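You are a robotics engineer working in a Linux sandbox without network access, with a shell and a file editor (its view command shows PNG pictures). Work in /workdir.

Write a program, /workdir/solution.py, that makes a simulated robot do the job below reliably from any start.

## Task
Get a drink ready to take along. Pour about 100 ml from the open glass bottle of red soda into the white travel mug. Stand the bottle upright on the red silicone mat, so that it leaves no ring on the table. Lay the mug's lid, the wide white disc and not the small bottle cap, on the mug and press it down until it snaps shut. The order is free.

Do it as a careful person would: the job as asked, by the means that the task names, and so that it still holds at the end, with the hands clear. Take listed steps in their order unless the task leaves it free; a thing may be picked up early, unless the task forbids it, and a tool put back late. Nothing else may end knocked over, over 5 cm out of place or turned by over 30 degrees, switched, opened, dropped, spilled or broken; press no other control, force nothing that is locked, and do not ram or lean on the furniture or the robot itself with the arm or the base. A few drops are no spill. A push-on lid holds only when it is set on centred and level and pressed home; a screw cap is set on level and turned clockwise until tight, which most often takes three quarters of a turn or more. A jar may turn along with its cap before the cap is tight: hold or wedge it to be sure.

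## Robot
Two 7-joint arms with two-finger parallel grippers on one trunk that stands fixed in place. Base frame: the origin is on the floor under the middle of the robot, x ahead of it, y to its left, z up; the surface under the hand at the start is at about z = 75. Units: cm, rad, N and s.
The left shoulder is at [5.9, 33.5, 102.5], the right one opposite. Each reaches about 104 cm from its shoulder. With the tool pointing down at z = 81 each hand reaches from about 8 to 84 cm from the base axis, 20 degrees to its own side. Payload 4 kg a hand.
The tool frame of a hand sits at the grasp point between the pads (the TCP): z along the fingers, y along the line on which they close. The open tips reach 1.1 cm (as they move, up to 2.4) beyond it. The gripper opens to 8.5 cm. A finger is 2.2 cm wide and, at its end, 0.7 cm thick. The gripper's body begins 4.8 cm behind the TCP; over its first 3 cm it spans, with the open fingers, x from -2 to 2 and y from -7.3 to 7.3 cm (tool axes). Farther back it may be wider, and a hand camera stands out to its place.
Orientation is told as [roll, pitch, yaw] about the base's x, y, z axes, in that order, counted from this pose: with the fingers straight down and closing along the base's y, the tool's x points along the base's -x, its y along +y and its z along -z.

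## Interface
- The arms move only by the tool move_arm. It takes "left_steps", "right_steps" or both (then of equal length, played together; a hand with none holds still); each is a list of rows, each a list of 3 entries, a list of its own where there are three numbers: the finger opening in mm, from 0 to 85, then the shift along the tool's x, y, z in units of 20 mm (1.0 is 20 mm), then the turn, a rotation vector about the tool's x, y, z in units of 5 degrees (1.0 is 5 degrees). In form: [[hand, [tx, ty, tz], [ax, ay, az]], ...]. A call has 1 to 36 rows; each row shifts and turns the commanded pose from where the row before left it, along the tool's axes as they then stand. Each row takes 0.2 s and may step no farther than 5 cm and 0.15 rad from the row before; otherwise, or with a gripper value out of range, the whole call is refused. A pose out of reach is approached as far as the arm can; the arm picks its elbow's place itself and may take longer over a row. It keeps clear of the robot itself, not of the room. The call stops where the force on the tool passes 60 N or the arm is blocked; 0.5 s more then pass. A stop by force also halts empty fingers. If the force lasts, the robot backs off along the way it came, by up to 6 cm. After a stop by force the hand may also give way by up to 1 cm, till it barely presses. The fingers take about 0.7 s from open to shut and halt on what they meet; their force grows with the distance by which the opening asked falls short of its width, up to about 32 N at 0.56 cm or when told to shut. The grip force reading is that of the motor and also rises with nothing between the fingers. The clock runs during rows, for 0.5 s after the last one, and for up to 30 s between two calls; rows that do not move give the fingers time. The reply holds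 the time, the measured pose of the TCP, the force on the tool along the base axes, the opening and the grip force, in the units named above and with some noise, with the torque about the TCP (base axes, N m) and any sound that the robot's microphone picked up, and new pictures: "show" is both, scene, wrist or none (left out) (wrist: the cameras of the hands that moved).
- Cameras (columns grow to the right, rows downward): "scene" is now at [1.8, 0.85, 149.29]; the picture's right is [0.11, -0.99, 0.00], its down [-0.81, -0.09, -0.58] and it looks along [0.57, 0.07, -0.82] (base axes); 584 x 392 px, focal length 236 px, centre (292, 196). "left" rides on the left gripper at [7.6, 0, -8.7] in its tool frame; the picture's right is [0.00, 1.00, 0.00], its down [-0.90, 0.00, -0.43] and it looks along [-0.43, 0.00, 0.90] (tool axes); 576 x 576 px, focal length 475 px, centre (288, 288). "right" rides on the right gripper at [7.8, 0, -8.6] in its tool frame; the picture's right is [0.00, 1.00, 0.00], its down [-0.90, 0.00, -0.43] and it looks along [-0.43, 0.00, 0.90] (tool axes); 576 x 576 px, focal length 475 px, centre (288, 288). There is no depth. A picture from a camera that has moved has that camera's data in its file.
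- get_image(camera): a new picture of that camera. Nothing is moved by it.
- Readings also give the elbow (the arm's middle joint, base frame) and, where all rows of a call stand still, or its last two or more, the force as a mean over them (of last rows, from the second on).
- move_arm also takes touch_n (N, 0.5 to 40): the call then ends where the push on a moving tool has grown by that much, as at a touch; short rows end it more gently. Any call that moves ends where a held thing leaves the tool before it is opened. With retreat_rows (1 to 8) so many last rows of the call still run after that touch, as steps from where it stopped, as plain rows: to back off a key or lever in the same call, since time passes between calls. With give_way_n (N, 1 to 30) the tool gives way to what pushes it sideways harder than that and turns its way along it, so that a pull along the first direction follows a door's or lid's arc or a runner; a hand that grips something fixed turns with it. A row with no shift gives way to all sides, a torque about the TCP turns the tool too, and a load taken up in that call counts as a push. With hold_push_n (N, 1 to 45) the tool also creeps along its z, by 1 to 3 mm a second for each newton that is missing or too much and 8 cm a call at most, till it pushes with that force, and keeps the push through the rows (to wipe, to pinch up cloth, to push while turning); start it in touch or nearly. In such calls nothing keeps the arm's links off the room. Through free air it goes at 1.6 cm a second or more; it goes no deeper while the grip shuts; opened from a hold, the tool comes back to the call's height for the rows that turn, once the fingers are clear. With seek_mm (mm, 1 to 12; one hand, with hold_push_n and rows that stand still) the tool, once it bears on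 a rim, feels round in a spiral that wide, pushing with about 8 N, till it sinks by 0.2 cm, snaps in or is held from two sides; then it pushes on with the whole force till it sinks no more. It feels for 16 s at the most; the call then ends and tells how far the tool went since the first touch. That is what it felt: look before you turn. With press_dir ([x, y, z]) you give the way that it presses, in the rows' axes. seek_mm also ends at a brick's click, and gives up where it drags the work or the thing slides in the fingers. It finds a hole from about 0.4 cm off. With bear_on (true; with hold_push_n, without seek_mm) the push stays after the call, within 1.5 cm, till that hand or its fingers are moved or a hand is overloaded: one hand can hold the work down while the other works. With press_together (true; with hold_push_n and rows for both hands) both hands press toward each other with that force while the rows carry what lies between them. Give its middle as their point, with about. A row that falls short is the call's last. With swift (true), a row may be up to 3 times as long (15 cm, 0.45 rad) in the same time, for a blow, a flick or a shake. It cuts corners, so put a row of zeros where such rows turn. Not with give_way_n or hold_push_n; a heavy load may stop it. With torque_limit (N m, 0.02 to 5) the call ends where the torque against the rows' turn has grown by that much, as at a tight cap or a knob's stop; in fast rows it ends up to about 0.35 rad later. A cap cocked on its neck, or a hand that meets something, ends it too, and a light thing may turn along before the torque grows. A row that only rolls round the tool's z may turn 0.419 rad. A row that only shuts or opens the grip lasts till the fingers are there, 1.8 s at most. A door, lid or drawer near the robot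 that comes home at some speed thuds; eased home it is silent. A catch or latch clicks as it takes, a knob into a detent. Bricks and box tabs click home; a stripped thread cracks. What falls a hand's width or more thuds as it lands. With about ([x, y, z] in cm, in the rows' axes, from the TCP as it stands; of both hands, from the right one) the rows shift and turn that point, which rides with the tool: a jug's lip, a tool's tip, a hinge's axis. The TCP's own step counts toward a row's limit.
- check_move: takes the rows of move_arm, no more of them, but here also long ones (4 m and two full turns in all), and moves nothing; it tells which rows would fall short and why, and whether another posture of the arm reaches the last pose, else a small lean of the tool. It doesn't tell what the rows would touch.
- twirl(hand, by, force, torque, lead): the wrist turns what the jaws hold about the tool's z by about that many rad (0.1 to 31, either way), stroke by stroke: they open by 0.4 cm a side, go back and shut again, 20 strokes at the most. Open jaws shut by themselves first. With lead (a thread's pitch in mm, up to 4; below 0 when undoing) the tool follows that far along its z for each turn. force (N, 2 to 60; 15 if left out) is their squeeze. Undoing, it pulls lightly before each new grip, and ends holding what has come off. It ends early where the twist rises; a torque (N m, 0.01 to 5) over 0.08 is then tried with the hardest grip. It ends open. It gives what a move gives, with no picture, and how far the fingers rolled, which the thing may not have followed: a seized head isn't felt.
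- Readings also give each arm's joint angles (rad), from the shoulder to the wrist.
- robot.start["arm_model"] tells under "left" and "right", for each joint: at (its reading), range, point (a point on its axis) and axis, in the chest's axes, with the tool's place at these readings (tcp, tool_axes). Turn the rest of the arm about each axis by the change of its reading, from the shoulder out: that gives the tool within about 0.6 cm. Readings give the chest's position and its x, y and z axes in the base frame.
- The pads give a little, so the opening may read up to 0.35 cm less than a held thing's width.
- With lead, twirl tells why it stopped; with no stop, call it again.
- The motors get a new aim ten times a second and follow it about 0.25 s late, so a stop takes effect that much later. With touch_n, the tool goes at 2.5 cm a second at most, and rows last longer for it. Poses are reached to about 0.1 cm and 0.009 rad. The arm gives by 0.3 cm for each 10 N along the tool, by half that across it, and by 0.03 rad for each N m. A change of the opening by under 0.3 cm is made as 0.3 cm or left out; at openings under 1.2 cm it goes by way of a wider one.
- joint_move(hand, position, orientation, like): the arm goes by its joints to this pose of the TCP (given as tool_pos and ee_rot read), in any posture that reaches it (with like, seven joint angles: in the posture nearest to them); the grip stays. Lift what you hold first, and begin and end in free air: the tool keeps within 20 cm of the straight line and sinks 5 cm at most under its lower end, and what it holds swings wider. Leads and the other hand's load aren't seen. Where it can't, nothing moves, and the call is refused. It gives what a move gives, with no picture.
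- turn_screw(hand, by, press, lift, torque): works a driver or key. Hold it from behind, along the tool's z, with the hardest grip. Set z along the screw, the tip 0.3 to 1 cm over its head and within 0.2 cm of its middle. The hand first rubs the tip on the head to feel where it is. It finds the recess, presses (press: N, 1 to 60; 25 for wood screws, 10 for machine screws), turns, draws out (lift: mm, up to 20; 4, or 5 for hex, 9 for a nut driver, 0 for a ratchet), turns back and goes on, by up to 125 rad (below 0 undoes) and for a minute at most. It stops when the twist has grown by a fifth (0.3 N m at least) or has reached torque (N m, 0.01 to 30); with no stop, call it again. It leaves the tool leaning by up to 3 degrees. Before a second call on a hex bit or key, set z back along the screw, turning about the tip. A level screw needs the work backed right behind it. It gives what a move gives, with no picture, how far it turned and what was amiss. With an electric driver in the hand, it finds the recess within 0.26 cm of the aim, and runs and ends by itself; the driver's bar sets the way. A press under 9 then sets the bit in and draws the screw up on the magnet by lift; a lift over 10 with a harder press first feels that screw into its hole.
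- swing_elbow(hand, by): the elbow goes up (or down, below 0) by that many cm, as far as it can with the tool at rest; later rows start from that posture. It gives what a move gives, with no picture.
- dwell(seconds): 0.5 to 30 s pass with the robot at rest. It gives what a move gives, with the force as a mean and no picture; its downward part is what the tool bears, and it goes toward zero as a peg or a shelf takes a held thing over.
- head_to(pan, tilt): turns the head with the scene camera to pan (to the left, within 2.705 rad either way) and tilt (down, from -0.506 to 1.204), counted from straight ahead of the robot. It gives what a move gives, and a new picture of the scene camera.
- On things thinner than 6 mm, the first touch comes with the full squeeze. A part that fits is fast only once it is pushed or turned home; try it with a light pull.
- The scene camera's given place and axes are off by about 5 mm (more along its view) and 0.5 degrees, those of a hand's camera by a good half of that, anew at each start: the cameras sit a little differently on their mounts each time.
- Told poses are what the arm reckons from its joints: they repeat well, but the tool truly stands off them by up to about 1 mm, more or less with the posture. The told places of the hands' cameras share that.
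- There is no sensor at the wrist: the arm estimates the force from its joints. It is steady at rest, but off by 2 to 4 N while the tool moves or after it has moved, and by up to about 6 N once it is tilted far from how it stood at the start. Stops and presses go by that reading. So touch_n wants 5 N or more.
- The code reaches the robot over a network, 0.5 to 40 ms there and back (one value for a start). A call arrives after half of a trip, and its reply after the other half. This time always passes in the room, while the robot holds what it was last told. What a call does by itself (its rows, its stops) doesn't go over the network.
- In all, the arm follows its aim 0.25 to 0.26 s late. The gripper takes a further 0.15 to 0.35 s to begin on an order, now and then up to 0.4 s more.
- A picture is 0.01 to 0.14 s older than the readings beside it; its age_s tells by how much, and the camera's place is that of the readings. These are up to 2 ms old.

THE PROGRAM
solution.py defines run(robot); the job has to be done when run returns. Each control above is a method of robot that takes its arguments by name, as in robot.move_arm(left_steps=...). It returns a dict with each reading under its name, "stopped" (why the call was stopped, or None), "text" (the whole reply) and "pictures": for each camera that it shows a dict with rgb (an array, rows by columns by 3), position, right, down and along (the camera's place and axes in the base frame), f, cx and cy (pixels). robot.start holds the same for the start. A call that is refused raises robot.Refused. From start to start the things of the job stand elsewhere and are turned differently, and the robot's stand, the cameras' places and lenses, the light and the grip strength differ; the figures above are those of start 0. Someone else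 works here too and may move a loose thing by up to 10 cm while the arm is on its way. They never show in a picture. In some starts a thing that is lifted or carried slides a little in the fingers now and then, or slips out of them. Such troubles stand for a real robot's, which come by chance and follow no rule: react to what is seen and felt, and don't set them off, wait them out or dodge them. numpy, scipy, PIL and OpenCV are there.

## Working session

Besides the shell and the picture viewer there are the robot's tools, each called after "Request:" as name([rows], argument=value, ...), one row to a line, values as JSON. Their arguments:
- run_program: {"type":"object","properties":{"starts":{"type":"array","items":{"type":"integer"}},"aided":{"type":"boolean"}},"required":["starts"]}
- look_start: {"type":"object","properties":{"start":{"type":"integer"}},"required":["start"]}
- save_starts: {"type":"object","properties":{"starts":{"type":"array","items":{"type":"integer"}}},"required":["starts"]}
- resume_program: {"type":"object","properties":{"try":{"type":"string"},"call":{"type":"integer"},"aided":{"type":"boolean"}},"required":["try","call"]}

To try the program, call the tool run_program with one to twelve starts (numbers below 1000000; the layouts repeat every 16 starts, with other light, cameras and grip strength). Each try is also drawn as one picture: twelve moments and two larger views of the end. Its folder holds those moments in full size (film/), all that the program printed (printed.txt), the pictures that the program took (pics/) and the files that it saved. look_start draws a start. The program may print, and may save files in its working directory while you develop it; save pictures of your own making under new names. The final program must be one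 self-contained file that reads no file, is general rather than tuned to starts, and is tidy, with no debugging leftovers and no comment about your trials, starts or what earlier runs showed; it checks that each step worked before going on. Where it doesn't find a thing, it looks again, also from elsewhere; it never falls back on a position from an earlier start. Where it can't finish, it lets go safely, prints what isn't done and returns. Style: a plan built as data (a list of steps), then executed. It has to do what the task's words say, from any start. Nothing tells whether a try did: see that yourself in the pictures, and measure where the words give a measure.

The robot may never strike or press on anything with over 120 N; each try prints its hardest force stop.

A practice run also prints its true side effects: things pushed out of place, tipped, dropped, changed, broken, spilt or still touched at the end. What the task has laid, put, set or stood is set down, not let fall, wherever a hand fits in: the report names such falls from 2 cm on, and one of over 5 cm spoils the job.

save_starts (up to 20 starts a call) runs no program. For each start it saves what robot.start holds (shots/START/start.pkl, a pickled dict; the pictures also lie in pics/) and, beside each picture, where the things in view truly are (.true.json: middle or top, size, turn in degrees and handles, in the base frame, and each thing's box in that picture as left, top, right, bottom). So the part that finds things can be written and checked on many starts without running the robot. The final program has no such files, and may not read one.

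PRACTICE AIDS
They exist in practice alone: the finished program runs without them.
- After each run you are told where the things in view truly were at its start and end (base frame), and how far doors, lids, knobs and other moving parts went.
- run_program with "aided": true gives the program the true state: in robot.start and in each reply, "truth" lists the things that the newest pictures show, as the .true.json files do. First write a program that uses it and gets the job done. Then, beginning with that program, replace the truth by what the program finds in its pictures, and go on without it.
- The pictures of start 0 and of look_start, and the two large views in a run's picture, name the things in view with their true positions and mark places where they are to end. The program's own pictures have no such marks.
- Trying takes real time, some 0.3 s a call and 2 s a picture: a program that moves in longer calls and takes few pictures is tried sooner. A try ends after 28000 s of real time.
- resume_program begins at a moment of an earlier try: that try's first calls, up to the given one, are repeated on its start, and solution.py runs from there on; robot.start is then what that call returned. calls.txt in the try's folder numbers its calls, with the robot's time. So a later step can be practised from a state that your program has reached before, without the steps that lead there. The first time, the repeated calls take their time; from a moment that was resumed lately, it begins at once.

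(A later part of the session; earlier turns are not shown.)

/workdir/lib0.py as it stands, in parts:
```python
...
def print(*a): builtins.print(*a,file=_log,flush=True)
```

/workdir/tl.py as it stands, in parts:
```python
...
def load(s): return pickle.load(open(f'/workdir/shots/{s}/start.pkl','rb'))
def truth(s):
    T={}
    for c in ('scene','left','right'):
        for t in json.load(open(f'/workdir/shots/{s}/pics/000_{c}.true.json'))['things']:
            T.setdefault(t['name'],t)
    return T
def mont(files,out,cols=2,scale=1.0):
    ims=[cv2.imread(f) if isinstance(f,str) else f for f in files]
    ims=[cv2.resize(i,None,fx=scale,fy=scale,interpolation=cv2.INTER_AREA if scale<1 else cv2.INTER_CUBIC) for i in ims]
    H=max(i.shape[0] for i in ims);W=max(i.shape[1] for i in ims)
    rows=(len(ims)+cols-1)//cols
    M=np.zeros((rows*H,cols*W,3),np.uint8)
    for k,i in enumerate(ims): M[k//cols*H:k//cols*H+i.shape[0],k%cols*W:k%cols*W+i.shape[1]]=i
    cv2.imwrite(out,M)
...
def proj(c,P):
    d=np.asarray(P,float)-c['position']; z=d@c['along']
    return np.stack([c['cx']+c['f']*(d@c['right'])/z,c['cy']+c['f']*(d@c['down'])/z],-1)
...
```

Request:
run_program(starts=[7,8,9,10,11,12,13,14,15,16,20,22], aided=true)

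```text
start 7: the program ran to its end; ended at 40 s after 13 calls; force stops 0; side effects: none; picture: runs/006_start7/film.png
truly, at the start (base frame, cm): cranberry soda bottle middle [67.5, -22.9, 85.6], turned -157.0 degrees; white travel mug middle [59.8, -11.3, 81.3], turned -24.0 degrees; silicone iron rest middle [45.0, 15.0, 75.2], turned 180.0 degrees; bottle cap middle [45.0, -35.0, 75.6], turned 180.0 degrees; dial middle [60.0, -2.0, 79.8], turned to 0.0 degrees (shut 0.0, open 355.0)
truly, at the end (base frame, cm): cranberry soda bottle middle [67.5, -22.9, 85.6], turned -157.0 degrees; white travel mug middle [59.8, -11.3, 81.3], turned -24.0 degrees; silicone iron rest middle [45.0, 15.0, 75.2], turned 180.0 degrees; nozzle cap middle [78.9, -16.8, 85.0], turned 180.0 degrees; bottle cap middle [77.3, -1.4, 94.5], turned 170.0 degrees; white squeeze bottle middle [78.9, -16.8, 79.4], turned 180.0 degrees; cordless table lamp middle [89.9, -7.3, 92.3], turned 180.0 degrees; spare water cup middle [82.5, -31.5, 78.7], turned -160.0 degrees; lamp button middle [89.9, -7.3, 109.8], slid to -0.0 (shut 0.0, open 0.2); clear plastic cup middle [91.1, -23.0, 82.0], turned 180.0 degrees; clear plastic cup middle [91.1, -23.0, 81.6], turned 180.0 degrees; dial middle [60.0, -2.0, 79.8], turned to 0.0 degrees (shut 0.0, open 355.0); clear plastic cup middle [91.1, -23.0, 81.2], turned 180.0 degrees; green soda bottle middle [77.3, -1.4, 84.9], turned 170.0 degrees; small painted cloth middle [68.5, -41.2, 75.1], its own corners [[82.5, -35.5, 75.0], [57.9, -30.3, 75.1], [54.5, -46.9, 75.0], [79.0, -52.1, 75.0]], 100% lying open; clear plastic cup middle [91.1, -23.0, 80.9], turned 180.0 degrees
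truly, parts that move: dial turns from 0 (shut) to 355 (open) degrees: 0 at the start, 0 to 0 on the way, 0 at the end; lamp button slides from 0 (shut) to 2 (open) mm: -0 at the start, -0 to -0 on the way, -0 at the end

start 8: the program ran to its end; ended at 37 s after 13 calls; force stops 0; side effects: none; picture: runs/006_start8/film.png
truly, at the start (base frame, cm): cranberry soda bottle middle [72.4, -13.1, 85.6], turned -1.0 degrees; white travel mug middle [54.0, -20.3, 81.3], turned -133.0 degrees; silicone iron rest middle [45.0, 15.0, 75.2], turned 180.0 degrees; mug lid middle [37.0, -10.0, 75.5], turned 180.0 degrees; dial middle [60.0, -2.0, 79.8], turned to 0.0 degrees (shut 0.0, open 355.0); bottle cap middle [45.0, -35.0, 75.6], turned 180.0 degrees; kitchen timer middle [60.0, -2.0, 76.7], turned -90.0 degrees
truly, at the end (base frame, cm): cranberry soda bottle middle [72.4, -13.1, 85.6], turned -1.0 degrees; white travel mug middle [54.0, -20.3, 81.3], turned -133.0 degrees; silicone iron rest middle [45.0, 15.0, 75.2], turned 180.0 degrees; bottle cap middle [77.3, -1.4, 94.5], turned 170.0 degrees; nozzle cap middle [78.9, -16.8, 85.0], turned 180.0 degrees; cordless table lamp middle [89.9, -7.3, 92.3], turned 180.0 degrees; lamp button middle [89.9, -7.3, 109.8], slid to -0.0 (shut 0.0, open 0.2); green soda bottle middle [77.3, -1.4, 84.9], turned 170.0 degrees; white squeeze bottle middle [78.9, -16.8, 79.4], turned 180.0 degrees; dial middle [60.0, -2.0, 79.8], turned to 0.0 degrees (shut 0.0, open 355.0); clear plastic cup middle [91.1, -23.0, 82.0], turned 180.0 degrees; clear plastic cup middle [91.1, -23.0, 81.6], turned 180.0 degrees; clear plastic cup middle [91.1, -23.0, 81.2], turned 180.0 degrees; clear plastic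 cup middle [91.1, -23.0, 80.9], turned 180.0 degrees; craft stick middle [83.6, 0.5, 80.0], turned -126.0 degrees; clear plastic cup middle [91.1, -23.0, 80.5], turned 180.0 degrees
truly, parts that move: dial turns from 0 (shut) to 355 (open) degrees: 0 at the start, 0 to 0 on the way, 0 at the end; lamp button slides from 0 (shut) to 2 (open) mm: -0 at the start, -0 to -0 on the way, -0 at the end

start 9: the program ran to its end; ended at 39 s after 13 calls; force stops 0; side effects: none; picture: runs/006_start9/film.png
truly, at the start (base frame, cm): cranberry soda bottle middle [73.8, -16.9, 85.6], turned -84.0 degrees; white travel mug middle [59.2, -17.1, 81.3], turned 36.0 degrees; silicone iron rest middle [50.0, 10.0, 75.2], turned 180.0 degrees; dial middle [65.0, -7.0, 79.8], turned to 0.0 degrees (shut 0.0, open 355.0); bottle cap middle [50.0, -40.0, 75.6], turned 180.0 degrees; kitchen timer middle [65.0, -7.0, 76.7], turned -90.0 degrees; mug lid middle [42.0, -15.0, 75.5], turned 180.0 degrees; spare palette middle [70.5, 8.5, 75.8], turned 180.0 degrees; bottle cap middle [82.3, -6.4, 94.5], turned 170.0 degrees
truly, at the end (base frame, cm): cranberry soda bottle middle [73.8, -16.9, 85.6], turned -84.0 degrees; white travel mug middle [59.2, -17.1, 81.3], turned 36.0 degrees; silicone iron rest middle [50.0, 10.0, 75.2], turned 180.0 degrees; bottle cap middle [82.3, -6.4, 94.5], turned 170.0 degrees; nozzle cap middle [83.9, -21.8, 85.0], turned 180.0 degrees; cordless table lamp middle [94.9, -12.3, 92.3], turned 180.0 degrees; green soda bottle middle [82.3, -6.4, 84.9], turned 170.0 degrees; lamp button middle [94.9, -12.3, 109.8], slid to -0.0 (shut 0.0, open 0.2); dial middle [65.0, -7.0, 79.8], turned to 0.0 degrees (shut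 0.0, open 355.0); white squeeze bottle middle [83.9, -21.8, 79.4], turned 180.0 degrees; kitchen timer middle [65.0, -7.0, 76.7], turned -90.0 degrees; nozzle cap middle [86.6, 2.3, 85.0], turned 180.0 degrees; craft stick middle [87.7, -2.9, 80.0], turned -155.0 degrees; craft stick middle [89.9, -5.1, 80.0], turned -125.0 degrees; craft stick middle [90.2, -5.4, 80.0], turned -93.0 degrees; craft stick middle [87.8, -2.4, 80.0], turned 178.0 degrees
truly, parts that move: dial turns from 0 (shut) to 355 (open) degrees: 0 at the start, 0 to 0 on the way, 0 at the end; lamp button slides from 0 (shut) to 2 (open) mm: -0 at the start, -0 to -0 on the way, -0 at the end

start 10: the program ran to its end; ended at 34 s after 13 calls; force stops 0; side effects: none; picture: runs/006_start10/film.png
truly, at the start (base frame, cm): cranberry soda bottle middle [62.7, -16.6, 85.6], turned 93.0 degrees; white travel mug middle [35.4, -20.9, 81.3], turned -147.0 degrees; silicone iron rest middle [45.0, 15.0, 75.2], turned 180.0 degrees; bottle cap middle [45.0, -35.0, 75.6], turned 180.0 degrees; mug lid middle [37.0, -10.0, 75.5], turned 180.0 degrees; used round brush middle [36.0, -65.1, 84.1], turned -180.0 degrees; small painted cloth middle [68.5, -41.2, 75.1], its own corners [[82.5, -35.5, 75.0], [57.9, -30.3, 75.1], [54.5, -46.9, 75.0], [79.0, -52.1, 75.0]], 100% lying open; dial middle [60.0, -2.0, 79.8], turned to 0.0 degrees (shut 0.0, open 355.0)
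truly, at the end (base frame, cm): cranberry soda bottle middle [62.7, -16.6, 85.6], turned 93.0 degrees; white travel mug middle [35.4, -20.9, 81.3], turned -147.0 degrees; silicone iron rest middle [45.0, 15.0, 75.2], turned 180.0 degrees; bottle cap middle [77.3, -1.4, 94.5], turned 170.0 degrees; nozzle cap middle [78.9, -16.8, 85.0], turned 180.0 degrees; dial middle [60.0, -2.0, 79.8], turned to 0.0 degrees (shut 0.0, open 355.0); white squeeze bottle middle [78.9, -16.8, 79.4], turned 180.0 degrees; kitchen timer middle [60.0, -2.0, 76.7], turned -90.0 degrees; green soda bottle middle [77.3, -1.4, 84.9], turned 170.0 degrees; cordless table lamp middle [89.9, -7.3, 92.3], turned 180.0 degrees; lamp button middle [89.9, -7.3, 109.8], slid to -0.0 (shut 0.0, open 0.2); bottle cap middle [45.0, -35.0, 75.6], turned 180.0 degrees; spare water cup middle [82.5, -31.5, 78.7], turned -160.0 degrees; clear plastic cup middle [91.1, -23.0, 82.0], turned 180.0 degrees; clear plastic cup middle [91.1, -23.0, 81.6], turned 180.0 degrees; clear plastic cup middle [91.1, -23.0, 81.2], turned 180.0 degrees
truly, parts that move: dial turns from 0 (shut) to 355 (open) degrees: 0 at the start, 0 to 0 on the way, 0 at the end; lamp button slides from 0 (shut) to 2 (open) mm: -0 at the start, -0 to -0 on the way, -0 at the end

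start 11: the program ran to its end; ended at 41 s after 13 calls; force stops 0; side effects: none; picture: runs/006_start11/film.png
truly, at the start (base frame, cm): cranberry soda bottle middle [67.5, -27.9, 85.6], turned 0.0 degrees; white travel mug middle [48.4, -13.3, 81.3], turned 62.0 degrees; silicone iron rest middle [45.0, 10.0, 75.2], turned 180.0 degrees; bottle cap middle [77.3, -6.4, 94.5], turned 170.0 degrees; dial middle [60.0, -7.0, 79.8], turned to 0.0 degrees (shut 0.0, open 355.0); kitchen timer middle [60.0, -7.0, 76.7], turned -90.0 degrees; spare palette middle [65.5, 8.5, 75.8], turned 180.0 degrees; green soda bottle middle [77.3, -6.4, 84.9], turned 170.0 degrees; nozzle cap middle [81.6, 2.4, 85.0], turned -180.0 degrees; cordless table lamp middle [89.9, -12.2, 92.3], turned 180.0 degrees; clear squeeze bottle middle [81.6, 2.4, 79.4], turned 180.0 degrees; craft stick middle [82.7, -1.0, 80.0], turned 174.0 degrees; craft stick middle [83.1, -0.6, 80.0], turned 146.0 degrees; craft stick middle [82.7, -2.8, 80.0], turned -155.0 degrees; craft stick middle [82.8, -2.4, 80.0], turned 178.0 degrees; craft stick middle [83.7, 0.6, 80.0], turned 145.0 degrees
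truly, at the end (base frame, cm): cranberry soda bottle middle [67.5, -27.9, 85.6], turned 0.0 degrees; white travel mug middle [48.4, -13.3, 81.3], turned 62.0 degrees; silicone iron rest middle [45.0, 10.0, 75.2], turned 180.0 degrees; nozzle cap middle [78.9, -21.8, 85.0], turned 180.0 degrees; bottle cap middle [77.3, -6.4, 94.5], turned 170.0 degrees; white squeeze bottle middle [78.9, -21.8, 79.4], turned 180.0 degrees; cordless table lamp middle [89.9, -12.2, 92.3], turned 180.0 degrees; spare water cup middle [82.5, -36.4, 78.7], turned -160.0 degrees; lamp button middle [89.9, -12.2, 109.8], slid to -0.0 (shut 0.0, open 0.2); clear plastic cup middle [91.1, -28.0, 82.0], turned 180.0 degrees; dial middle [60.0, -7.0, 79.8], turned to 0.0 degrees (shut 0.0, open 355.0); green soda bottle middle [77.3, -6.4, 84.9], turned 170.0 degrees; clear plastic cup middle [91.1, -28.0, 81.6], turned 180.0 degrees; small painted cloth middle [68.5, -46.2, 75.1], its own corners [[82.5, -40.5, 75.0], [58.0, -35.3, 75.1], [54.5, -51.9, 75.0], [79.0, -57.1, 75.0]], 100% lying open; clear plastic cup middle [91.1, -28.0, 81.2], turned 180.0 degrees; clear plastic cup middle [91.1, -28.0, 80.9], turned 180.0 degrees
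truly, parts that move: dial turns from 0 (shut) to 355 (open) degrees: 0 at the start, 0 to 0 on the way, 0 at the end; lamp button slides from 0 (shut) to 2 (open) mm: -0 at the start, -0 to -0 on the way, -0 at the end

start 12: the program ran to its end; ended at 37 s after 13 calls; force stops 0; side effects: none; picture: runs/006_start12/film.png
truly, at the start (base frame, cm): cranberry soda bottle middle [70.0, -25.5, 85.6], turned -91.0 degrees; white travel mug middle [44.2, -1.0, 81.3], turned -8.0 degrees; silicone iron rest middle [45.0, 15.0, 75.2], turned 180.0 degrees; dial middle [60.0, -2.0, 79.8], turned to 0.0 degrees (shut 0.0, open 355.0); bottle cap middle [77.3, -1.4, 94.5], turned 170.0 degrees; mug lid middle [37.0, -10.0, 75.5], turned 180.0 degrees; bottle cap middle [45.0, -35.0, 75.6], turned 180.0 degrees; kitchen timer middle [60.0, -2.0, 76.7], turned -90.0 degrees; spare palette middle [65.5, 13.5, 75.8], turned 180.0 degrees
truly, at the end (base frame, cm): cranberry soda bottle middle [70.0, -25.5, 85.6], turned -91.0 degrees; white travel mug middle [44.2, -1.0, 81.3], turned -8.0 degrees; silicone iron rest middle [45.0, 15.0, 75.2], turned 180.0 degrees; nozzle cap middle [78.9, -16.8, 85.0], turned 180.0 degrees; white squeeze bottle middle [78.9, -16.8, 79.4], turned 180.0 degrees; bottle cap middle [77.3, -1.4, 94.5], turned 170.0 degrees; spare water cup middle [82.5, -31.5, 78.7], turned -160.0 degrees; cordless table lamp middle [89.9, -7.3, 92.3], turned 180.0 degrees; clear plastic cup middle [91.1, -23.0, 82.0], turned 180.0 degrees; clear plastic cup middle [91.1, -23.0, 81.6], turned 180.0 degrees; clear plastic cup middle [91.1, -23.0, 81.2], turned 180.0 degrees; clear plastic cup middle [91.1, -23.0, 80.9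], turned 180.0 degrees; small painted cloth middle [68.5, -41.2, 75.1], its own corners [[82.5, -35.5, 75.0], [57.9, -30.3, 75.1], [54.5, -46.9, 75.0], [79.0, -52.1, 75.0]], 100% lying open; clear plastic cup middle [91.1, -23.0, 80.5], turned 180.0 degrees; lamp button middle [89.9, -7.3, 109.8], slid to -0.0 (shut 0.0, open 0.2); clear plastic cup middle [91.1, -23.0, 80.1], turned 180.0 degrees
truly, parts that move: dial turns from 0 (shut) to 355 (open) degrees: 0 at the start, 0 to 0 on the way, 0 at the end; lamp button slides from 0 (shut) to 2 (open) mm: -0 at the start, -0 to -0 on the way, -0 at the end

start 13: the program ran to its end; ended at 40 s after 13 calls; force stops 0; side effects: none; picture: runs/006_start13/film.png
truly, at the start (base frame, cm): cranberry soda bottle middle [76.7, -3.5, 85.6], turned 9.0 degrees; white travel mug middle [59.9, -7.5, 81.3], turned -157.0 degrees; silicone iron rest middle [55.0, 30.0, 75.2], turned 180.0 degrees; mug lid middle [47.0, 5.0, 75.5], turned 180.0 degrees; dial middle [70.0, 13.0, 79.8], turned to 0.0 degrees (shut 0.0, open 355.0); kitchen timer middle [70.0, 13.0, 76.7], turned -90.0 degrees
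truly, at the end (base frame, cm): cranberry soda bottle middle [76.7, -3.5, 85.6], turned 9.0 degrees; white travel mug middle [59.9, -7.5, 81.3], turned -157.0 degrees; silicone iron rest middle [55.0, 30.0, 75.2], turned 180.0 degrees; nozzle cap middle [88.9, -1.8, 85.0], turned 180.0 degrees; bottle cap middle [87.3, 13.6, 94.5], turned 170.0 degrees; white squeeze bottle middle [88.9, -1.8, 79.4], turned 180.0 degrees; dial middle [70.0, 13.0, 79.8], turned to 0.0 degrees (shut 0.0, open 355.0); cordless table lamp middle [99.9, 7.7, 92.3], turned 180.0 degrees; green soda bottle middle [87.3, 13.6, 84.9], turned 170.0 degrees; lamp button middle [99.9, 7.7, 109.8], slid to -0.0 (shut 0.0, open 0.2); kitchen timer middle [70.0, 13.0, 76.7], turned -90.0 degrees; spare water cup middle [92.5, -16.5, 78.7], turned -160.0 degrees; clear plastic cup middle [101.1, -8.0, 82.0], turned 180.0 degrees; clear plastic cup middle [101.1, -8.0, 81.6], turned 180.0 degrees; clear plastic cup middle [101.1, -8.0, 81.2], turned 180.0 degrees; clear plastic cup middle [101.1, -8.0, 80.9], turned 180.0 degrees
truly, parts that move: dial turns from 0 (shut) to 355 (open) degrees: 0 at the start, 0 to 0 on the way, 0 at the end; lamp button slides from 0 (shut) to 2 (open) mm: -0 at the start, -0 to -0 on the way, -0 at the end

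start 14: the program ran to its end; ended at 38 s after 13 calls; force stops 0; side effects: none; picture: runs/006_start14/film.png
truly, at the start (base frame, cm): cranberry soda bottle middle [73.1, -13.9, 85.6], turned -155.0 degrees; white travel mug middle [56.2, -15.2, 81.3], turned 102.0 degrees; silicone iron rest middle [55.0, 20.0, 75.2], turned 180.0 degrees
truly, at the end (base frame, cm): cranberry soda bottle middle [73.1, -13.9, 85.6], turned -155.0 degrees; white travel mug middle [56.2, -15.2, 81.3], turned 102.0 degrees; silicone iron rest middle [55.0, 20.0, 75.2], turned 180.0 degrees; nozzle cap middle [88.9, -11.8, 85.0], turned 180.0 degrees; bottle cap middle [87.3, 3.6, 94.5], turned 170.0 degrees; dial middle [70.0, 3.0, 79.8], turned to 0.0 degrees (shut 0.0, open 355.0); white squeeze bottle middle [88.9, -11.8, 79.4], turned 180.0 degrees; kitchen timer middle [70.0, 3.0, 76.7], turned -90.0 degrees; green soda bottle middle [87.3, 3.6, 84.9], turned 170.0 degrees; cordless table lamp middle [99.9, -2.2, 92.3], turned 180.0 degrees; lamp button middle [99.9, -2.2, 109.8], slid to -0.0 (shut 0.0, open 0.2); spare water cup middle [92.5, -26.4, 78.7], turned -160.0 degrees; bottle cap middle [55.0, -30.0, 75.6], turned -180.0 degrees; small painted cloth middle [78.5, -36.2, 75.1], its own corners [[92.5, -30.5, 75.0], [68.0, -25.3, 75.1], [64.5, -41.9, 75.0], [89.0, -47.1, 75.0]], 100% lying open; clear plastic cup middle [101.1, -18.0, 82.0], turned 180.0 degrees; clear plastic cup middle [101.1, -18.0, 81.6], turned 180.0 degrees
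truly, parts that move: dial turns from 0 (shut) to 355 (open) degrees: 0 at the start, 0 to 0 on the way, 0 at the end; lamp button slides from 0 (shut) to 2 (open) mm: -0 at the start, -0 to -0 on the way, -0 at the end

start 15: the program ran to its end; ended at 40 s after 13 calls; force stops 0; side effects: none; picture: runs/006_start15/film.png
truly, at the start (base frame, cm): cranberry soda bottle middle [92.3, -12.3, 85.6], turned 168.0 degrees; white travel mug middle [73.0, -15.1, 81.3], turned -42.0 degrees; silicone iron rest middle [55.0, 25.0, 75.2], turned 180.0 degrees; mug lid middle [47.0, 0.0, 75.5], turned 180.0 degrees; dial middle [70.0, 8.0, 79.8], turned to 0.0 degrees (shut 0.0, open 355.0); kitchen timer middle [70.0, 8.0, 76.7], turned -90.0 degrees; bottle cap middle [55.0, -25.0, 75.6], turned 180.0 degrees
truly, at the end (base frame, cm): cranberry soda bottle middle [92.3, -12.3, 85.6], turned 168.0 degrees; white travel mug middle [73.0, -15.1, 81.3], turned -42.0 degrees; silicone iron rest middle [55.0, 25.0, 75.2], turned 180.0 degrees; nozzle cap middle [88.9, -6.8, 85.0], turned 180.0 degrees; clear plastic cup middle [101.1, -13.0, 82.0], turned 180.0 degrees; clear plastic cup middle [101.1, -13.0, 81.6], turned 180.0 degrees; clear plastic cup middle [101.1, -13.0, 81.2], turned 180.0 degrees; clear plastic cup middle [101.1, -13.0, 80.9], turned 180.0 degrees; clear plastic cup middle [101.1, -13.0, 80.5], turned 180.0 degrees; cordless table lamp middle [99.9, 2.7, 92.3], turned 180.0 degrees; clear plastic cup middle [101.1, -13.0, 80.1], turned 180.0 degrees; clear plastic cup middle [101.1, -13.0, 79.7], turned 180.0 degrees; white squeeze bottle middle [88.9, -6.8, 79.4], turned 180.0 degrees; spare water cup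 middle [92.5, -21.5, 78.7], turned -160.0 degrees; clear plastic cup middle [101.1, -13.0, 79.4], turned 180.0 degrees; clear plastic cup middle [101.1, -13.0, 79.0], turned 180.0 degrees
truly, parts that move: dial turns from 0 (shut) to 355 (open) degrees: 0 at the start, 0 to 0 on the way, 0 at the end; lamp button slides from 0 (shut) to 2 (open) mm: -0 at the start, -0 to -0 on the way, -0 at the end

start 16: the program ran to its end; ended at 26 s after 13 calls; force stops 0; side effects: none; picture: runs/006_start16/film.png
truly, at the start (base frame, cm): cranberry soda bottle middle [92.3, -12.3, 85.6], turned 168.0 degrees; white travel mug middle [56.2, 13.7, 81.3], turned -76.0 degrees; silicone iron rest middle [55.0, 25.0, 75.2], turned 180.0 degrees; used flat brush middle [45.5, -56.0, 84.6], turned 180.0 degrees; used round brush middle [46.0, -55.1, 84.1], turned -180.0 degrees; used filbert brush middle [46.2, -57.0, 83.6], turned 180.0 degrees; brown brush pot middle [48.0, -56.0, 80.2], turned 180.0 degrees; model grass packet middle [63.5, -83.0, 88.5], turned 137.0 degrees; model grass packet middle [70.6, -86.9, 88.5], turned 155.0 degrees; narrow brown brush middle [73.6, -56.8, 75.4], turned -1.0 degrees; orange-spotted paper towel middle [73.5, -53.5, 75.0], its own corners [[83.1, -45.5, 75.0], [63.1, -46.6, 75.0], [63.9, -61.5, 75.0], [83.9, -60.5, 75.0]], 100% lying open; medium brown brush middle [74.6, -52.9, 75.5], turned -1.0 degrees; green mounting board middle [61.6, -92.6, 82.7], turned 151.0 degrees; mug lid middle [47.0, 0.0, 75.5], turned 180.0 degrees
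truly, at the end (base frame, cm): cranberry soda bottle middle [92.3, -12.3, 85.6], turned 168.0 degrees; white travel mug middle [56.2, 13.7, 81.3], turned -76.0 degrees; silicone iron rest middle [55.0, 25.0, 75.2], turned 180.0 degrees; nozzle cap middle [88.9, -6.8, 85.0], turned 180.0 degrees; clear plastic cup middle [101.1, -13.0, 82.0], turned 180.0 degrees; clear plastic cup middle [101.1, -13.0, 81.6], turned 180.0 degrees; clear plastic cup middle [101.1, -13.0, 81.2], turned 180.0 degrees; clear plastic cup middle [101.1, -13.0, 80.9], turned 180.0 degrees; cordless table lamp middle [99.9, 2.7, 92.3], turned 180.0 degrees; clear plastic cup middle [101.1, -13.0, 80.5], turned 180.0 degrees; clear plastic cup middle [101.1, -13.0, 80.1], turned 180.0 degrees; clear plastic cup middle [101.1, -13.0, 79.7], turned 180.0 degrees; white squeeze bottle middle [88.9, -6.8, 79.4], turned 180.0 degrees; clear plastic cup middle [101.1, -13.0, 79.4], turned 180.0 degrees; spare water cup middle [92.5, -21.5, 78.7], turned -160.0 degrees; clear plastic cup middle [101.1, -13.0, 79.0], turned 180.0 degrees
truly, parts that move: dial turns from 0 (shut) to 355 (open) degrees: 0 at the start, 0 to 0 on the way, 0 at the end; lamp button slides from 0 (shut) to 2 (open) mm: -0 at the start, -0 to -0 on the way, -0 at the end

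start 20: the program ran to its end; ended at 39 s after 13 calls; force stops 0; side effects: none; picture: runs/006_start20/film.png
truly, at the start (base frame, cm): cranberry soda bottle middle [62.5, -13.8, 85.6], turned 52.0 degrees; white travel mug middle [68.4, -2.9, 81.3], turned -81.0 degrees; silicone iron rest middle [45.0, 20.0, 75.2], turned 180.0 degrees; dial middle [60.0, 3.0, 79.8], turned to 0.0 degrees (shut 0.0, open 355.0); bottle cap middle [77.3, 3.6, 94.5], turned 170.0 degrees; bottle cap middle [45.0, -30.0, 75.6], turned 180.0 degrees; kitchen timer middle [60.0, 3.0, 76.7], turned -90.0 degrees; mug lid middle [37.0, -5.0, 75.5], turned 180.0 degrees; spare palette middle [65.5, 18.5, 75.8], turned 180.0 degrees
truly, at the end (base frame, cm): cranberry soda bottle middle [62.5, -13.8, 85.6], turned 52.0 degrees; white travel mug middle [68.4, -2.9, 81.3], turned -81.0 degrees; silicone iron rest middle [45.0, 20.0, 75.2], turned 180.0 degrees; nozzle cap middle [78.9, -11.8, 85.0], turned 180.0 degrees; bottle cap middle [77.3, 3.6, 94.5], turned 170.0 degrees; dial middle [60.0, 3.0, 79.8], turned to 0.0 degrees (shut 0.0, open 355.0); white squeeze bottle middle [78.9, -11.8, 79.4], turned 180.0 degrees; kitchen timer middle [60.0, 3.0, 76.7], turned -90.0 degrees; green soda bottle middle [77.3, 3.6, 84.9], turned 170.0 degrees; cordless table lamp middle [89.9, -2.3, 92.3], turned 180.0 degrees; lamp button middle [89.9, -2.3, 109.8], slid to -0.0 (shut 0.0, open 0.2); bottle cap middle [45.0, -30.0, 75.6], turned 180.0 degrees; spare water cup middle [82.5, -26.5, 78.7], turned -160.0 degrees; small painted cloth middle [68.5, -36.2, 75.1], its own corners [[82.5, -30.5, 75.0], [57.9, -25.3, 75.1], [54.5, -41.9, 75.0], [79.0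, -47.1, 75.0]], 100% lying open; clear plastic cup middle [91.1, -18.0, 82.0], turned 180.0 degrees; clear plastic cup middle [91.1, -18.0, 81.6], turned 180.0 degrees
truly, parts that move: dial turns from 0 (shut) to 355 (open) degrees: 0 at the start, 0 to 0 on the way, 0 at the end; lamp button slides from 0 (shut) to 2 (open) mm: -0 at the start, -0 to -0 on the way, -0 at the end

start 22: the program ran to its end; ended at 36 s after 13 calls; force stops 0; side effects: none; picture: runs/006_start22/film.png
truly, at the start (base frame, cm): cranberry soda bottle middle [70.7, -9.9, 85.6], turned -135.0 degrees; white travel mug middle [42.7, 5.0, 81.3], turned 108.0 degrees; silicone iron rest middle [45.0, 20.0, 75.2], turned 180.0 degrees; mug lid middle [37.0, -5.0, 75.5], turned 180.0 degrees; bottle cap middle [45.0, -30.0, 75.6], turned -180.0 degrees; dial middle [60.0, 3.0, 79.8], turned to 0.0 degrees (shut 0.0, open 355.0); kitchen timer middle [60.0, 3.0, 76.7], turned -90.0 degrees; bottle cap middle [77.3, 3.6, 94.5], turned 170.0 degrees; nozzle cap middle [78.9, -11.8, 85.0], turned 180.0 degrees
truly, at the end (base frame, cm): cranberry soda bottle middle [70.7, -9.9, 85.6], turned -135.0 degrees; white travel mug middle [42.7, 5.0, 81.3], turned 108.0 degrees; silicone iron rest middle [45.0, 20.0, 75.2], turned 180.0 degrees; bottle cap middle [77.3, 3.6, 94.5], turned 170.0 degrees; nozzle cap middle [78.9, -11.8, 85.0], turned 180.0 degrees; cordless table lamp middle [89.9, -2.2, 92.3], turned 180.0 degrees; lamp button middle [89.9, -2.2, 109.8], slid to -0.0 (shut 0.0, open 0.2); white squeeze bottle middle [78.9, -11.8, 79.4], turned 180.0 degrees; green soda bottle middle [77.3, 3.6, 84.9], turned 170.0 degrees; dial middle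 [60.0, 3.0, 79.8], turned to 0.0 degrees (shut 0.0, open 355.0); clear plastic cup middle [91.1, -18.0, 82.0], turned 180.0 degrees; clear plastic cup middle [91.1, -18.0, 81.6], turned 180.0 degrees; clear plastic cup middle [91.1, -18.0, 81.2], turned 180.0 degrees; clear plastic cup middle [91.1, -18.0, 80.9], turned 180.0 degrees; kitchen timer middle [60.0, 3.0, 76.7], turned -90.0 degrees; clear plastic cup middle [91.1, -18.0, 80.5], turned 180.0 degrees
truly, parts that move: dial turns from 0 (shut) to 355 (open) degrees: 0 at the start, 0 to 0 on the way, 0 at the end; lamp button slides from 0 (shut) to 2 (open) mm: -0 at the start, -0 to -0 on the way, -0 at the end
```

```bash
cd /workdir; cat >> tl.py <<'E'
def allshots():
    out=[]
    for f in sorted(glob.glob('/workdir/runs/006_*/shots.pkl'),key=lambda s:int(s.split('start')[1].split('/')[0])):
        S=pickle.load(open(f,'rb')); T=S[-1][3]
        m=np.array(T['silicone iron rest']['centre'][:2])
        tr={'bottle':np.array(T['cranberry soda bottle']['centre'][:2]),'mug':np.array(T['white travel mug']['centre'][:2]),'mat':m,'lid':m+[-8,-25]}
        for tag,k,p,_,last in S: out.append((int(f.split('start')[1].split('/')[0]),tag,k,p,tr))
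    return out
E
python3 - <<'E'
from tl import *
A=allshots(); ims=[]
for s,tag,k,p,tr in A:
    if tag=='survey' and k=='scene':
        u,v=proj(p,[*(tr['mat']+[15,-25]),78]).astype(int)
        ims.append(cv2.resize(p['rgb'][max(v-65,0):v+75,u-85:u+85,::-1],None,fx=2.3,fy=2.3,interpolation=cv2.INTER_CUBIC))
mont(ims,'pics/a.png',4,1)
E
```

```text
(no output)
```

View /workdir/pics/a.png

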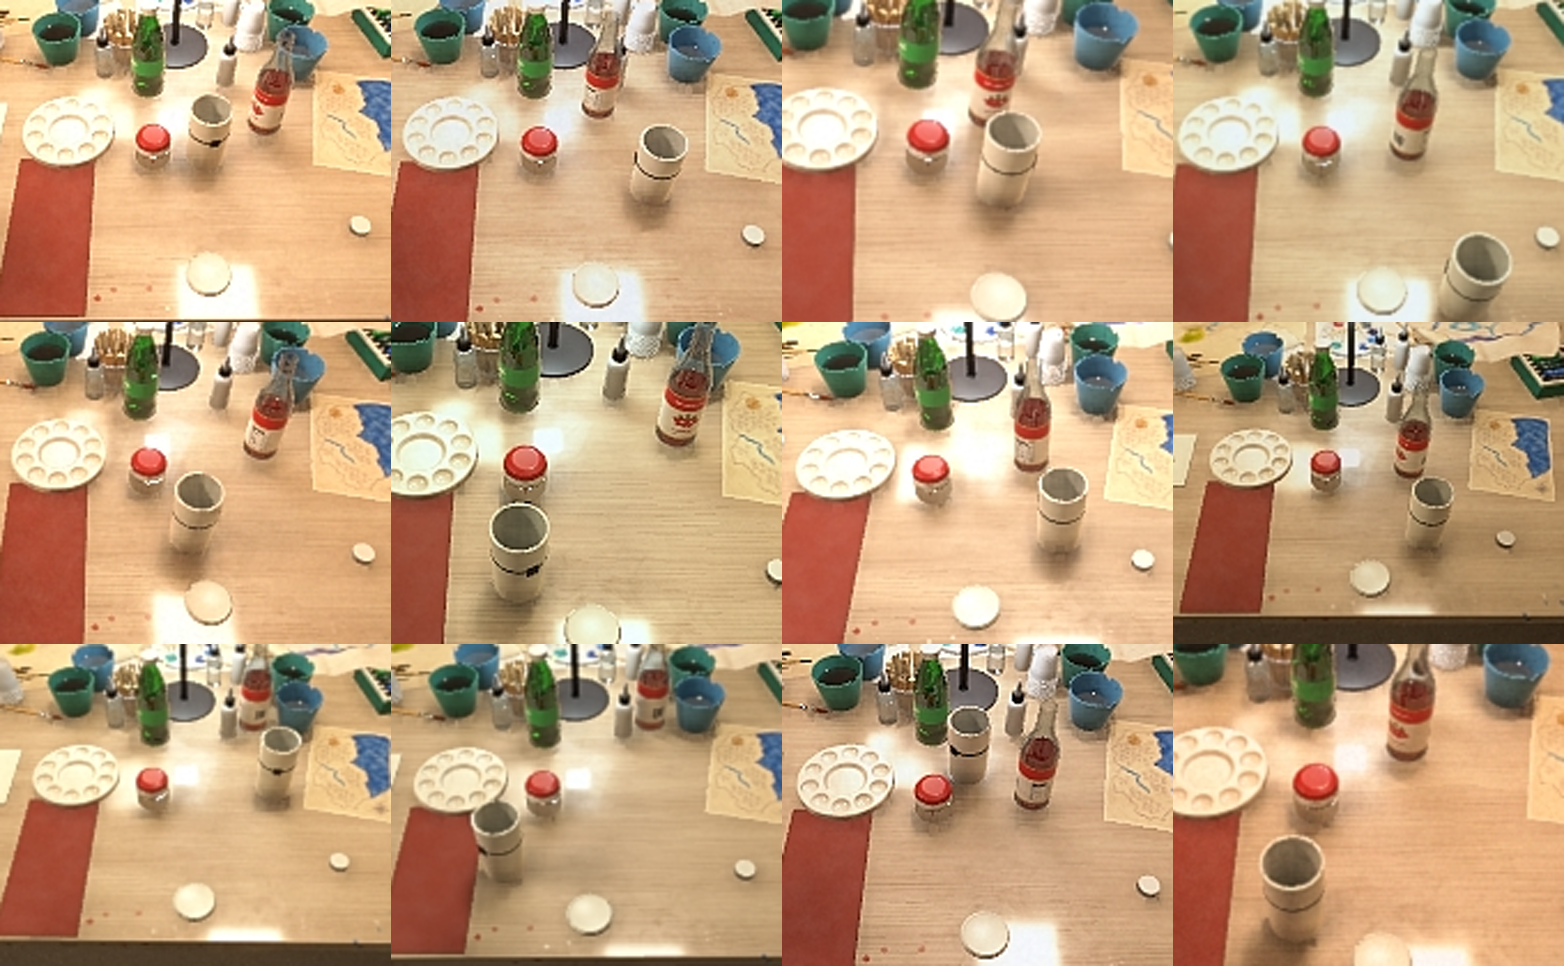

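```bash
cd /workdir; mkdir -p src; cat > src/10_head.py <<'E'
"""Pour 100 ml of soda into the travel mug, stand the bottle on the mat and snap the lid on.

The right hand lifts the bottle out from among the other things by its neck and stands it on
the mat. The left hand takes it by the body and pours in portions while the right hand's camera
reads the level in the mug, and stands it back on the mat. The right hand then fits the lid.
Lengths are in cm and angles in rad, in the base frame.
"""
import warnings
from collections import namedtuple

import cv2
import numpy as np
from scipy import ndimage
from scipy.spatial.transform import Rotation

warnings.filterwarnings("ignore", message="Gimbal lock")
deg = np.radians
UP = np.array([0.0, 0.0, 1.0])

# ---------------------------------------------------------------- the things

TABLE_Z = 75.0
MAT_THICK, MAT_AREA = 0.4, 390.0
BOTTLE_R, BOTTLE_H, MOUTH_R = 3.05, 21.2, 1.25
BAND_LOW, BAND_HIGH = 8.14, 10.48           # the label's red band, above the bottle's foot
MUG_H, MUG_DEPTH = 12.5, 12.2
MUG_R, MUG_INNER_R, MUG_FLOOR_R = 3.42, 3.2, 3.0
LID_R, LID_TOP_R, LID_H = 3.55, 3.25, 1.0
RIM_Z = TABLE_Z + MUG_H

E
cat > src/20_see.py <<'E'
# ---------------------------------------------------------------- seeing


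def unit(v):
    return v / np.linalg.norm(v, axis=-1, keepdims=True)


def at_height(xy, z):
    """Points with the given x and y at height z."""
    xy = np.asarray(xy, float)[..., :2]
    return np.concatenate([xy, np.full(xy.shape[:-1] + (1,), float(z))], axis=-1)


def spokes(angles):
    return np.stack([np.cos(angles), np.sin(angles), np.zeros_like(angles)], axis=-1)


def ring(count):
    return spokes(np.arange(count) * 2 * np.pi / count)


class View:
    """A picture with its camera; looks up image channels at points of the room."""

    def __init__(self, picture):
        self.origin = np.array(picture["position"], float)
        self.axes = unit(np.array([picture[k] for k in ("right", "down", "along")], float))
        self.f = picture["f"]
        self.centre = np.array([picture["cx"], picture["cy"]]) - 0.5
        rgb = cv2.GaussianBlur(np.asarray(picture["rgb"], np.float32), (0, 0), 0.6)
        rgb /= max(np.percentile(rgb[..., 0], 80), 60.0)
        self.r, self.g, self.b = (np.ascontiguousarray(rgb[..., i]) for i in range(3))
        self.redness = self.r - self.g
        self.paleness = (rgb.min(axis=2) + 0.02) / (rgb.max(axis=2) + 0.02)
        self.relief = np.hypot(cv2.Sobel(self.g, -1, 1, 0), cv2.Sobel(self.g, -1, 0, 1)) / 8

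    def pixels(self, points):
        local = (points - self.origin) @ self.axes.T
        return self.centre + self.f * local[..., :2] / np.maximum(local[..., 2:], 0.01)

    def shows(self, points, margin=0):
        uv = self.pixels(points)
        size = np.array(self.g.shape[::-1])
        return ((uv >= margin) & (uv <= size - 1 - margin)).all(axis=-1)

    def read(self, channel, points):
        uv = self.pixels(points)
        return ndimage.map_coordinates(channel, [uv[..., 1], uv[..., 0]], order=1, mode="nearest")

    def pixel_size(self, points):
        return np.linalg.norm(points - self.origin, axis=-1, keepdims=True) / self.f

    def facing(self, points, spread):
        """Level directions, spread round the one that leads from each point to the camera."""
        towards = self.origin - points
        return spokes(np.arctan2(towards[:, 1], towards[:, 0])[:, None] + spread)


def mug_score(view, xy):
    """How well a light rim round a darker, colourless hollow shows at each place."""
    rim = at_height(xy, RIM_Z)[:, None]
    out = ring(32)
    gap = np.maximum(1.3 * view.pixel_size(rim), 0.08)
    light = view.read(view.g, rim + out * (MUG_INNER_R + gap))
    dark = view.read(view.g, rim + out * (MUG_INNER_R - gap))
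    contrast = (light - dark) / (light + dark + 0.1)
    edge = np.clip(contrast / 0.12, -1, 1).mean(axis=1)
    pale = np.median(view.read(view.paleness, rim + out[::2] * 2.85), axis=1)
    return edge * np.clip((pale - 0.25) / 0.25, 0, 1) * view.shows(rim[:, 0], 10)


def lid_score(view, xy, base=TABLE_Z):
    """How well a plain pale disc of the lid's size, lying alone, shows at each place."""
    top = at_height(xy, base + LID_H)[:, None]
    out = ring(32)
    gap = np.maximum(1.0 * view.pixel_size(top), 0.1)
    radii = (LID_TOP_R - gap, (LID_TOP_R + LID_R) / 2, LID_R + gap)
    profile = np.array([view.read(view.b, top + out * r) for r in radii])
    edge = np.clip(np.ptp(profile, axis=0) / 0.08, 0, 1).mean(axis=1)
    face = np.concatenate([out[::4] * 1.0, out[2::4] * 1.8, out[::2] * 2.3])
    inside = view.read(view.b, top + face)
    uneven = np.abs(inside - np.median(inside, axis=1, keepdims=True)).mean(axis=1)
    clutter = np.median(view.read(view.relief, top + np.concatenate([out * 5.0, out * 6.0])), axis=1)
    pale = np.median(view.read(view.paleness, top + face), axis=1)
    plain = np.exp(-uneven / 0.1 - clutter / 0.04)
    return edge * plain * np.clip((pale - 0.4) / 0.2, 0, 1) * view.shows(top[:, 0], 10)


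def bottle_score(view, xy, base=TABLE_Z):
    """How well the label's red band, light below and dark above, shows at each place."""
    foot = at_height(xy, base)
    wall = foot[:, None] + BOTTLE_R * view.facing(foot, deg(np.linspace(-60, 60, 9)))
    beside = foot[:, None] + (BOTTLE_R + 0.9) * view.facing(foot, deg(np.array([-90, 90])))
    middle = (BAND_LOW + BAND_HIGH) / 2

    def at(channel, height, points=wall):
        return view.read(channel, points + UP * height)

    band = np.minimum(at(view.redness, middle - 0.45), at(view.redness, middle + 0.35))
    label = np.clip((band - at(view.redness, BAND_LOW - 0.9)) / 0.35, 0, 1).mean(axis=1)
    soda = np.clip((at(view.r, middle) - at(view.r, BAND_HIGH + 2.0)) / 0.2, -1, 1).mean(axis=1)
    narrow = np.clip((band.mean(axis=1) - at(view.redness, middle, beside).mean(axis=1)) / 0.2, 0, 1)
    return label * (1 + soda) / 2 * (1 + narrow) / 2 * view.shows(foot + UP * middle, 10)


def grid(centre, reach, step):
    """Places on a square grid round a centre."""
    axes = [np.arange(c - r, c + r + step / 2, step) for c, r in zip(centre, np.broadcast_to(reach, 2))]
    return np.stack(np.meshgrid(*axes, indexing="ij"), axis=-1).reshape(-1, 2)


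def peaks(score, places, count, apart=5.0):
    """The best few places of a score that lie apart from each other, with their scores."""
    values = np.concatenate([score(part) for part in np.array_split(places, 1 + len(places) // 4000)])
    found = []
    for _ in range(count):
        best = values.argmax()
        found.append((places[best], float(values[best])))
        values[np.linalg.norm(places - places[best], axis=1) < apart] = -np.inf
    return found
E
cat > t1.py <<'E'
from tl import *
import time,sys
exec(open('src/10_head.py').read()+open('src/20_see.py').read())
A=[a for a in allshots() if a[1]=='survey' and a[2]=='scene']
for s in range(16):
    T=truth(s); m=np.array(T['silicone iron rest']['centre'][:2])
    A.append((s,'start','scene',load(s)['pictures']['scene'],{'bottle':np.array(T['cranberry soda bottle']['centre'][:2]),'mug':np.array(T['white travel mug']['centre'][:2]),'mat':m,'lid':m+[-8,-25]}))
G=grid((62,0),(40,45),0.4)
for s,tag,k,p,tr in A:
    v=View(p); out=f'{s:3d} {tag[:3]} '; t=time.time()
    for n,f in (('bottle',bottle_score),('mug',mug_score),('lid',lid_score)):
        P=peaks(lambda xy:f(v,xy),G,3)
        good=[(q,w) for q,w in P if np.linalg.norm(q-tr[n])<3.5]; bad=[(q,w) for q,w in P if np.linalg.norm(q-tr[n])>=3.5]
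        out+=f'| {n} '+(f'{good[0][1]:.2f} e{np.linalg.norm(good[0][0]-tr[n]):.1f}' if good else '----     ')+f' vs {bad[0][1]:.2f} {np.round(bad[0][0]-tr["mat"]).astype(int)}'.ljust(19)
    print(out,round(time.time()-t,1))
E
python3 t1.py
```

```text
  7 sur | bottle 0.62 e1.4 vs 0.25 [ 43 -52] | mug 0.93 e1.0 vs 0.92 [ 10 -17] | lid 0.61 e1.2 vs 0.46 [26 13]    1.5
  8 sur | bottle 0.72 e0.1 vs 0.25 [ 28 -60] | mug 0.92 e0.1 vs 0.92 [  9 -17] | lid 0.60 e0.3 vs 0.48 [25 14]    1.3
  9 sur | bottle 0.68 e1.1 vs 0.18 [49  5]   | mug 0.79 e1.1 vs 0.90 [ 20 -27] | lid 0.65 e0.9 vs 0.58 [-12 -20]  1.3
 10 sur | bottle 0.59 e0.5 vs 0.21 [ 29 -60] | mug 0.95 e0.2 vs 0.98 [  9 -17] | lid 0.57 e0.3 vs 0.47 [15 14]    1.2
 11 sur | bottle 0.73 e0.5 vs 0.21 [ 42 -51] | mug 0.96 e0.9 vs 0.89 [  9 -16] | lid 0.52 e0.2 vs 0.50 [-12 -20]  1.3
 12 sur | bottle 0.75 e1.3 vs 0.26 [ 28 -58] | mug 0.88 e0.8 vs 0.79 [  9 -16] | lid 0.52 e0.3 vs 0.52 [  7 -15]  1.3
 13 sur | bottle 0.67 e1.1 vs 0.28 [ 45 -75] | mug ----      vs 0.93 [ 19 -33] | lid 0.57 e1.5 vs 0.50 [14 13]    1.4
 14 sur | bottle 0.64 e0.7 vs 0.27 [ 27 -59] | mug 0.85 e0.8 vs 0.94 [  9 -17] | lid 0.50 e0.4 vs 0.48 [17 15]    1.2
 15 sur | bottle 0.75 e2.1 vs 0.28 [ 28 -62] | mug ----      vs 1.00 [  9 -18] | lid 0.54 e0.8 vs 0.45 [27 15]    1.3
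 16 sur | bottle 0.68 e0.6 vs 0.27 [ 27 -62] | mug 0.97 e0.4 vs 0.96 [  8 -18] | lid 0.54 e0.3 vs 0.47 [25 13]    1.4
 20 sur | bottle 0.63 e1.0 vs 0.26 [ 27 -61] | mug ----      vs 0.91 [  8 -18] | lid 0.52 e1.3 vs 0.49 [15 13]    1.4
 22 sur | bottle 0.52 e1.2 vs 0.26 [49  5]   | mug 0.81 e0.6 vs 0.89 [  9 -18] | lid 0.60 e0.8 vs 0.52 [  6 -15]  1.3
  0 sta | bottle 0.69 e2.4 vs 0.25 [ 25 -60] | mug ----      vs 0.90 [ 31 -36] | lid 0.58 e1.4 vs 0.49 [14 14]    1.3
  1 sta | bottle 0.61 e1.5 vs 0.25 [ 29 -61] | mug 0.97 e1.3 vs 0.90 [ 10 -19] | lid 0.56 e0.6 vs 0.55 [ 15 -39]  1.3
  2 sta | bottle 0.71 e0.8 vs 0.30 [ 56 -46] | mug 0.87 e0.6 vs 0.96 [  9 -17] | lid 0.62 e0.8 vs 0.52 [15 14]    1.2
  3 sta | bottle 0.58 e0.5 vs 0.33 [ 29 -61] | mug 0.97 e0.5 vs 0.89 [ 15 -36] | lid 0.54 e0.6 vs 0.49 [  9 -34]  1.2
  4 sta | bottle 0.73 e0.4 vs 0.30 [ 55 -46] | mug 0.82 e0.6 vs 0.76 [ 23 -43] | lid 0.58 e0.7 vs 0.56 [-12 -31]  1.2
  5 sta | bottle 0.67 e1.3 vs 0.37 [ 29 -59] | mug 0.90 e1.0 vs 0.93 [  9 -17] | lid 0.51 e0.4 vs 0.48 [16 14]    1.5
  6 sta | bottle 0.68 e0.3 vs 0.33 [ 38 -65] | mug 0.87 e0.5 vs 0.88 [  9 -17] | lid 0.54 e1.0 vs 0.47 [15 14]    1.4
  7 sta | bottle 0.60 e1.0 vs 0.23 [ 29 -60] | mug 0.97 e1.0 vs 1.00 [  9 -17] | lid 0.65 e0.6 vs 0.49 [16 13]    1.2
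  8 sta | bottle 0.71 e0.8 vs 0.22 [ 29 -60] | mug 0.98 e0.4 vs 0.96 [  9 -17] | lid 0.60 e0.3 vs 0.51 [-13 -30]  1.3
  9 sta | bottle 0.70 e1.1 vs 0.17 [ 14 -16] | mug ----      vs 0.91 [  9 -17] | lid 0.64 e0.9 vs 0.54 [-12 -20]  1.2
 10 sta | bottle 0.64 e0.5 vs 0.24 [ 28 -60] | mug 0.95 e0.2 vs 0.96 [  9 -17] | lid 0.61 e0.3 vs 0.53 [25 14]    1.2
 11 sta | bottle 0.76 e0.5 vs 0.26 [ 42 -51] | mug 0.91 e0.5 vs 0.86 [  9 -16] | lid 0.50 e0.4 vs 0.51 [16 14]    1.2
 12 sta | bottle 0.71 e0.9 vs 0.20 [ 27 -59] | mug ----      vs 0.84 [47 -1]   | lid 0.53 e0.6 vs 0.54 [  7 -15]  1.2
 13 sta | bottle 0.74 e1.1 vs 0.36 [ 26 -61] | mug ----      vs 0.95 [  7 -19] | lid 0.58 e1.0 vs 0.46 [20 15]    1.7
 14 sta | bottle 0.62 e0.7 vs 0.18 [ 26 -59] | mug ----      vs 0.98 [  8 -17] | lid 0.51 e1.0 vs 0.48 [26 14]    1.5
 15 sta | bottle 0.61 e2.1 vs 0.24 [ 29 -59] | mug ----      vs 1.00 [  9 -18] | lid 0.56 e0.8 vs 0.46 [17 15]    1.3
```

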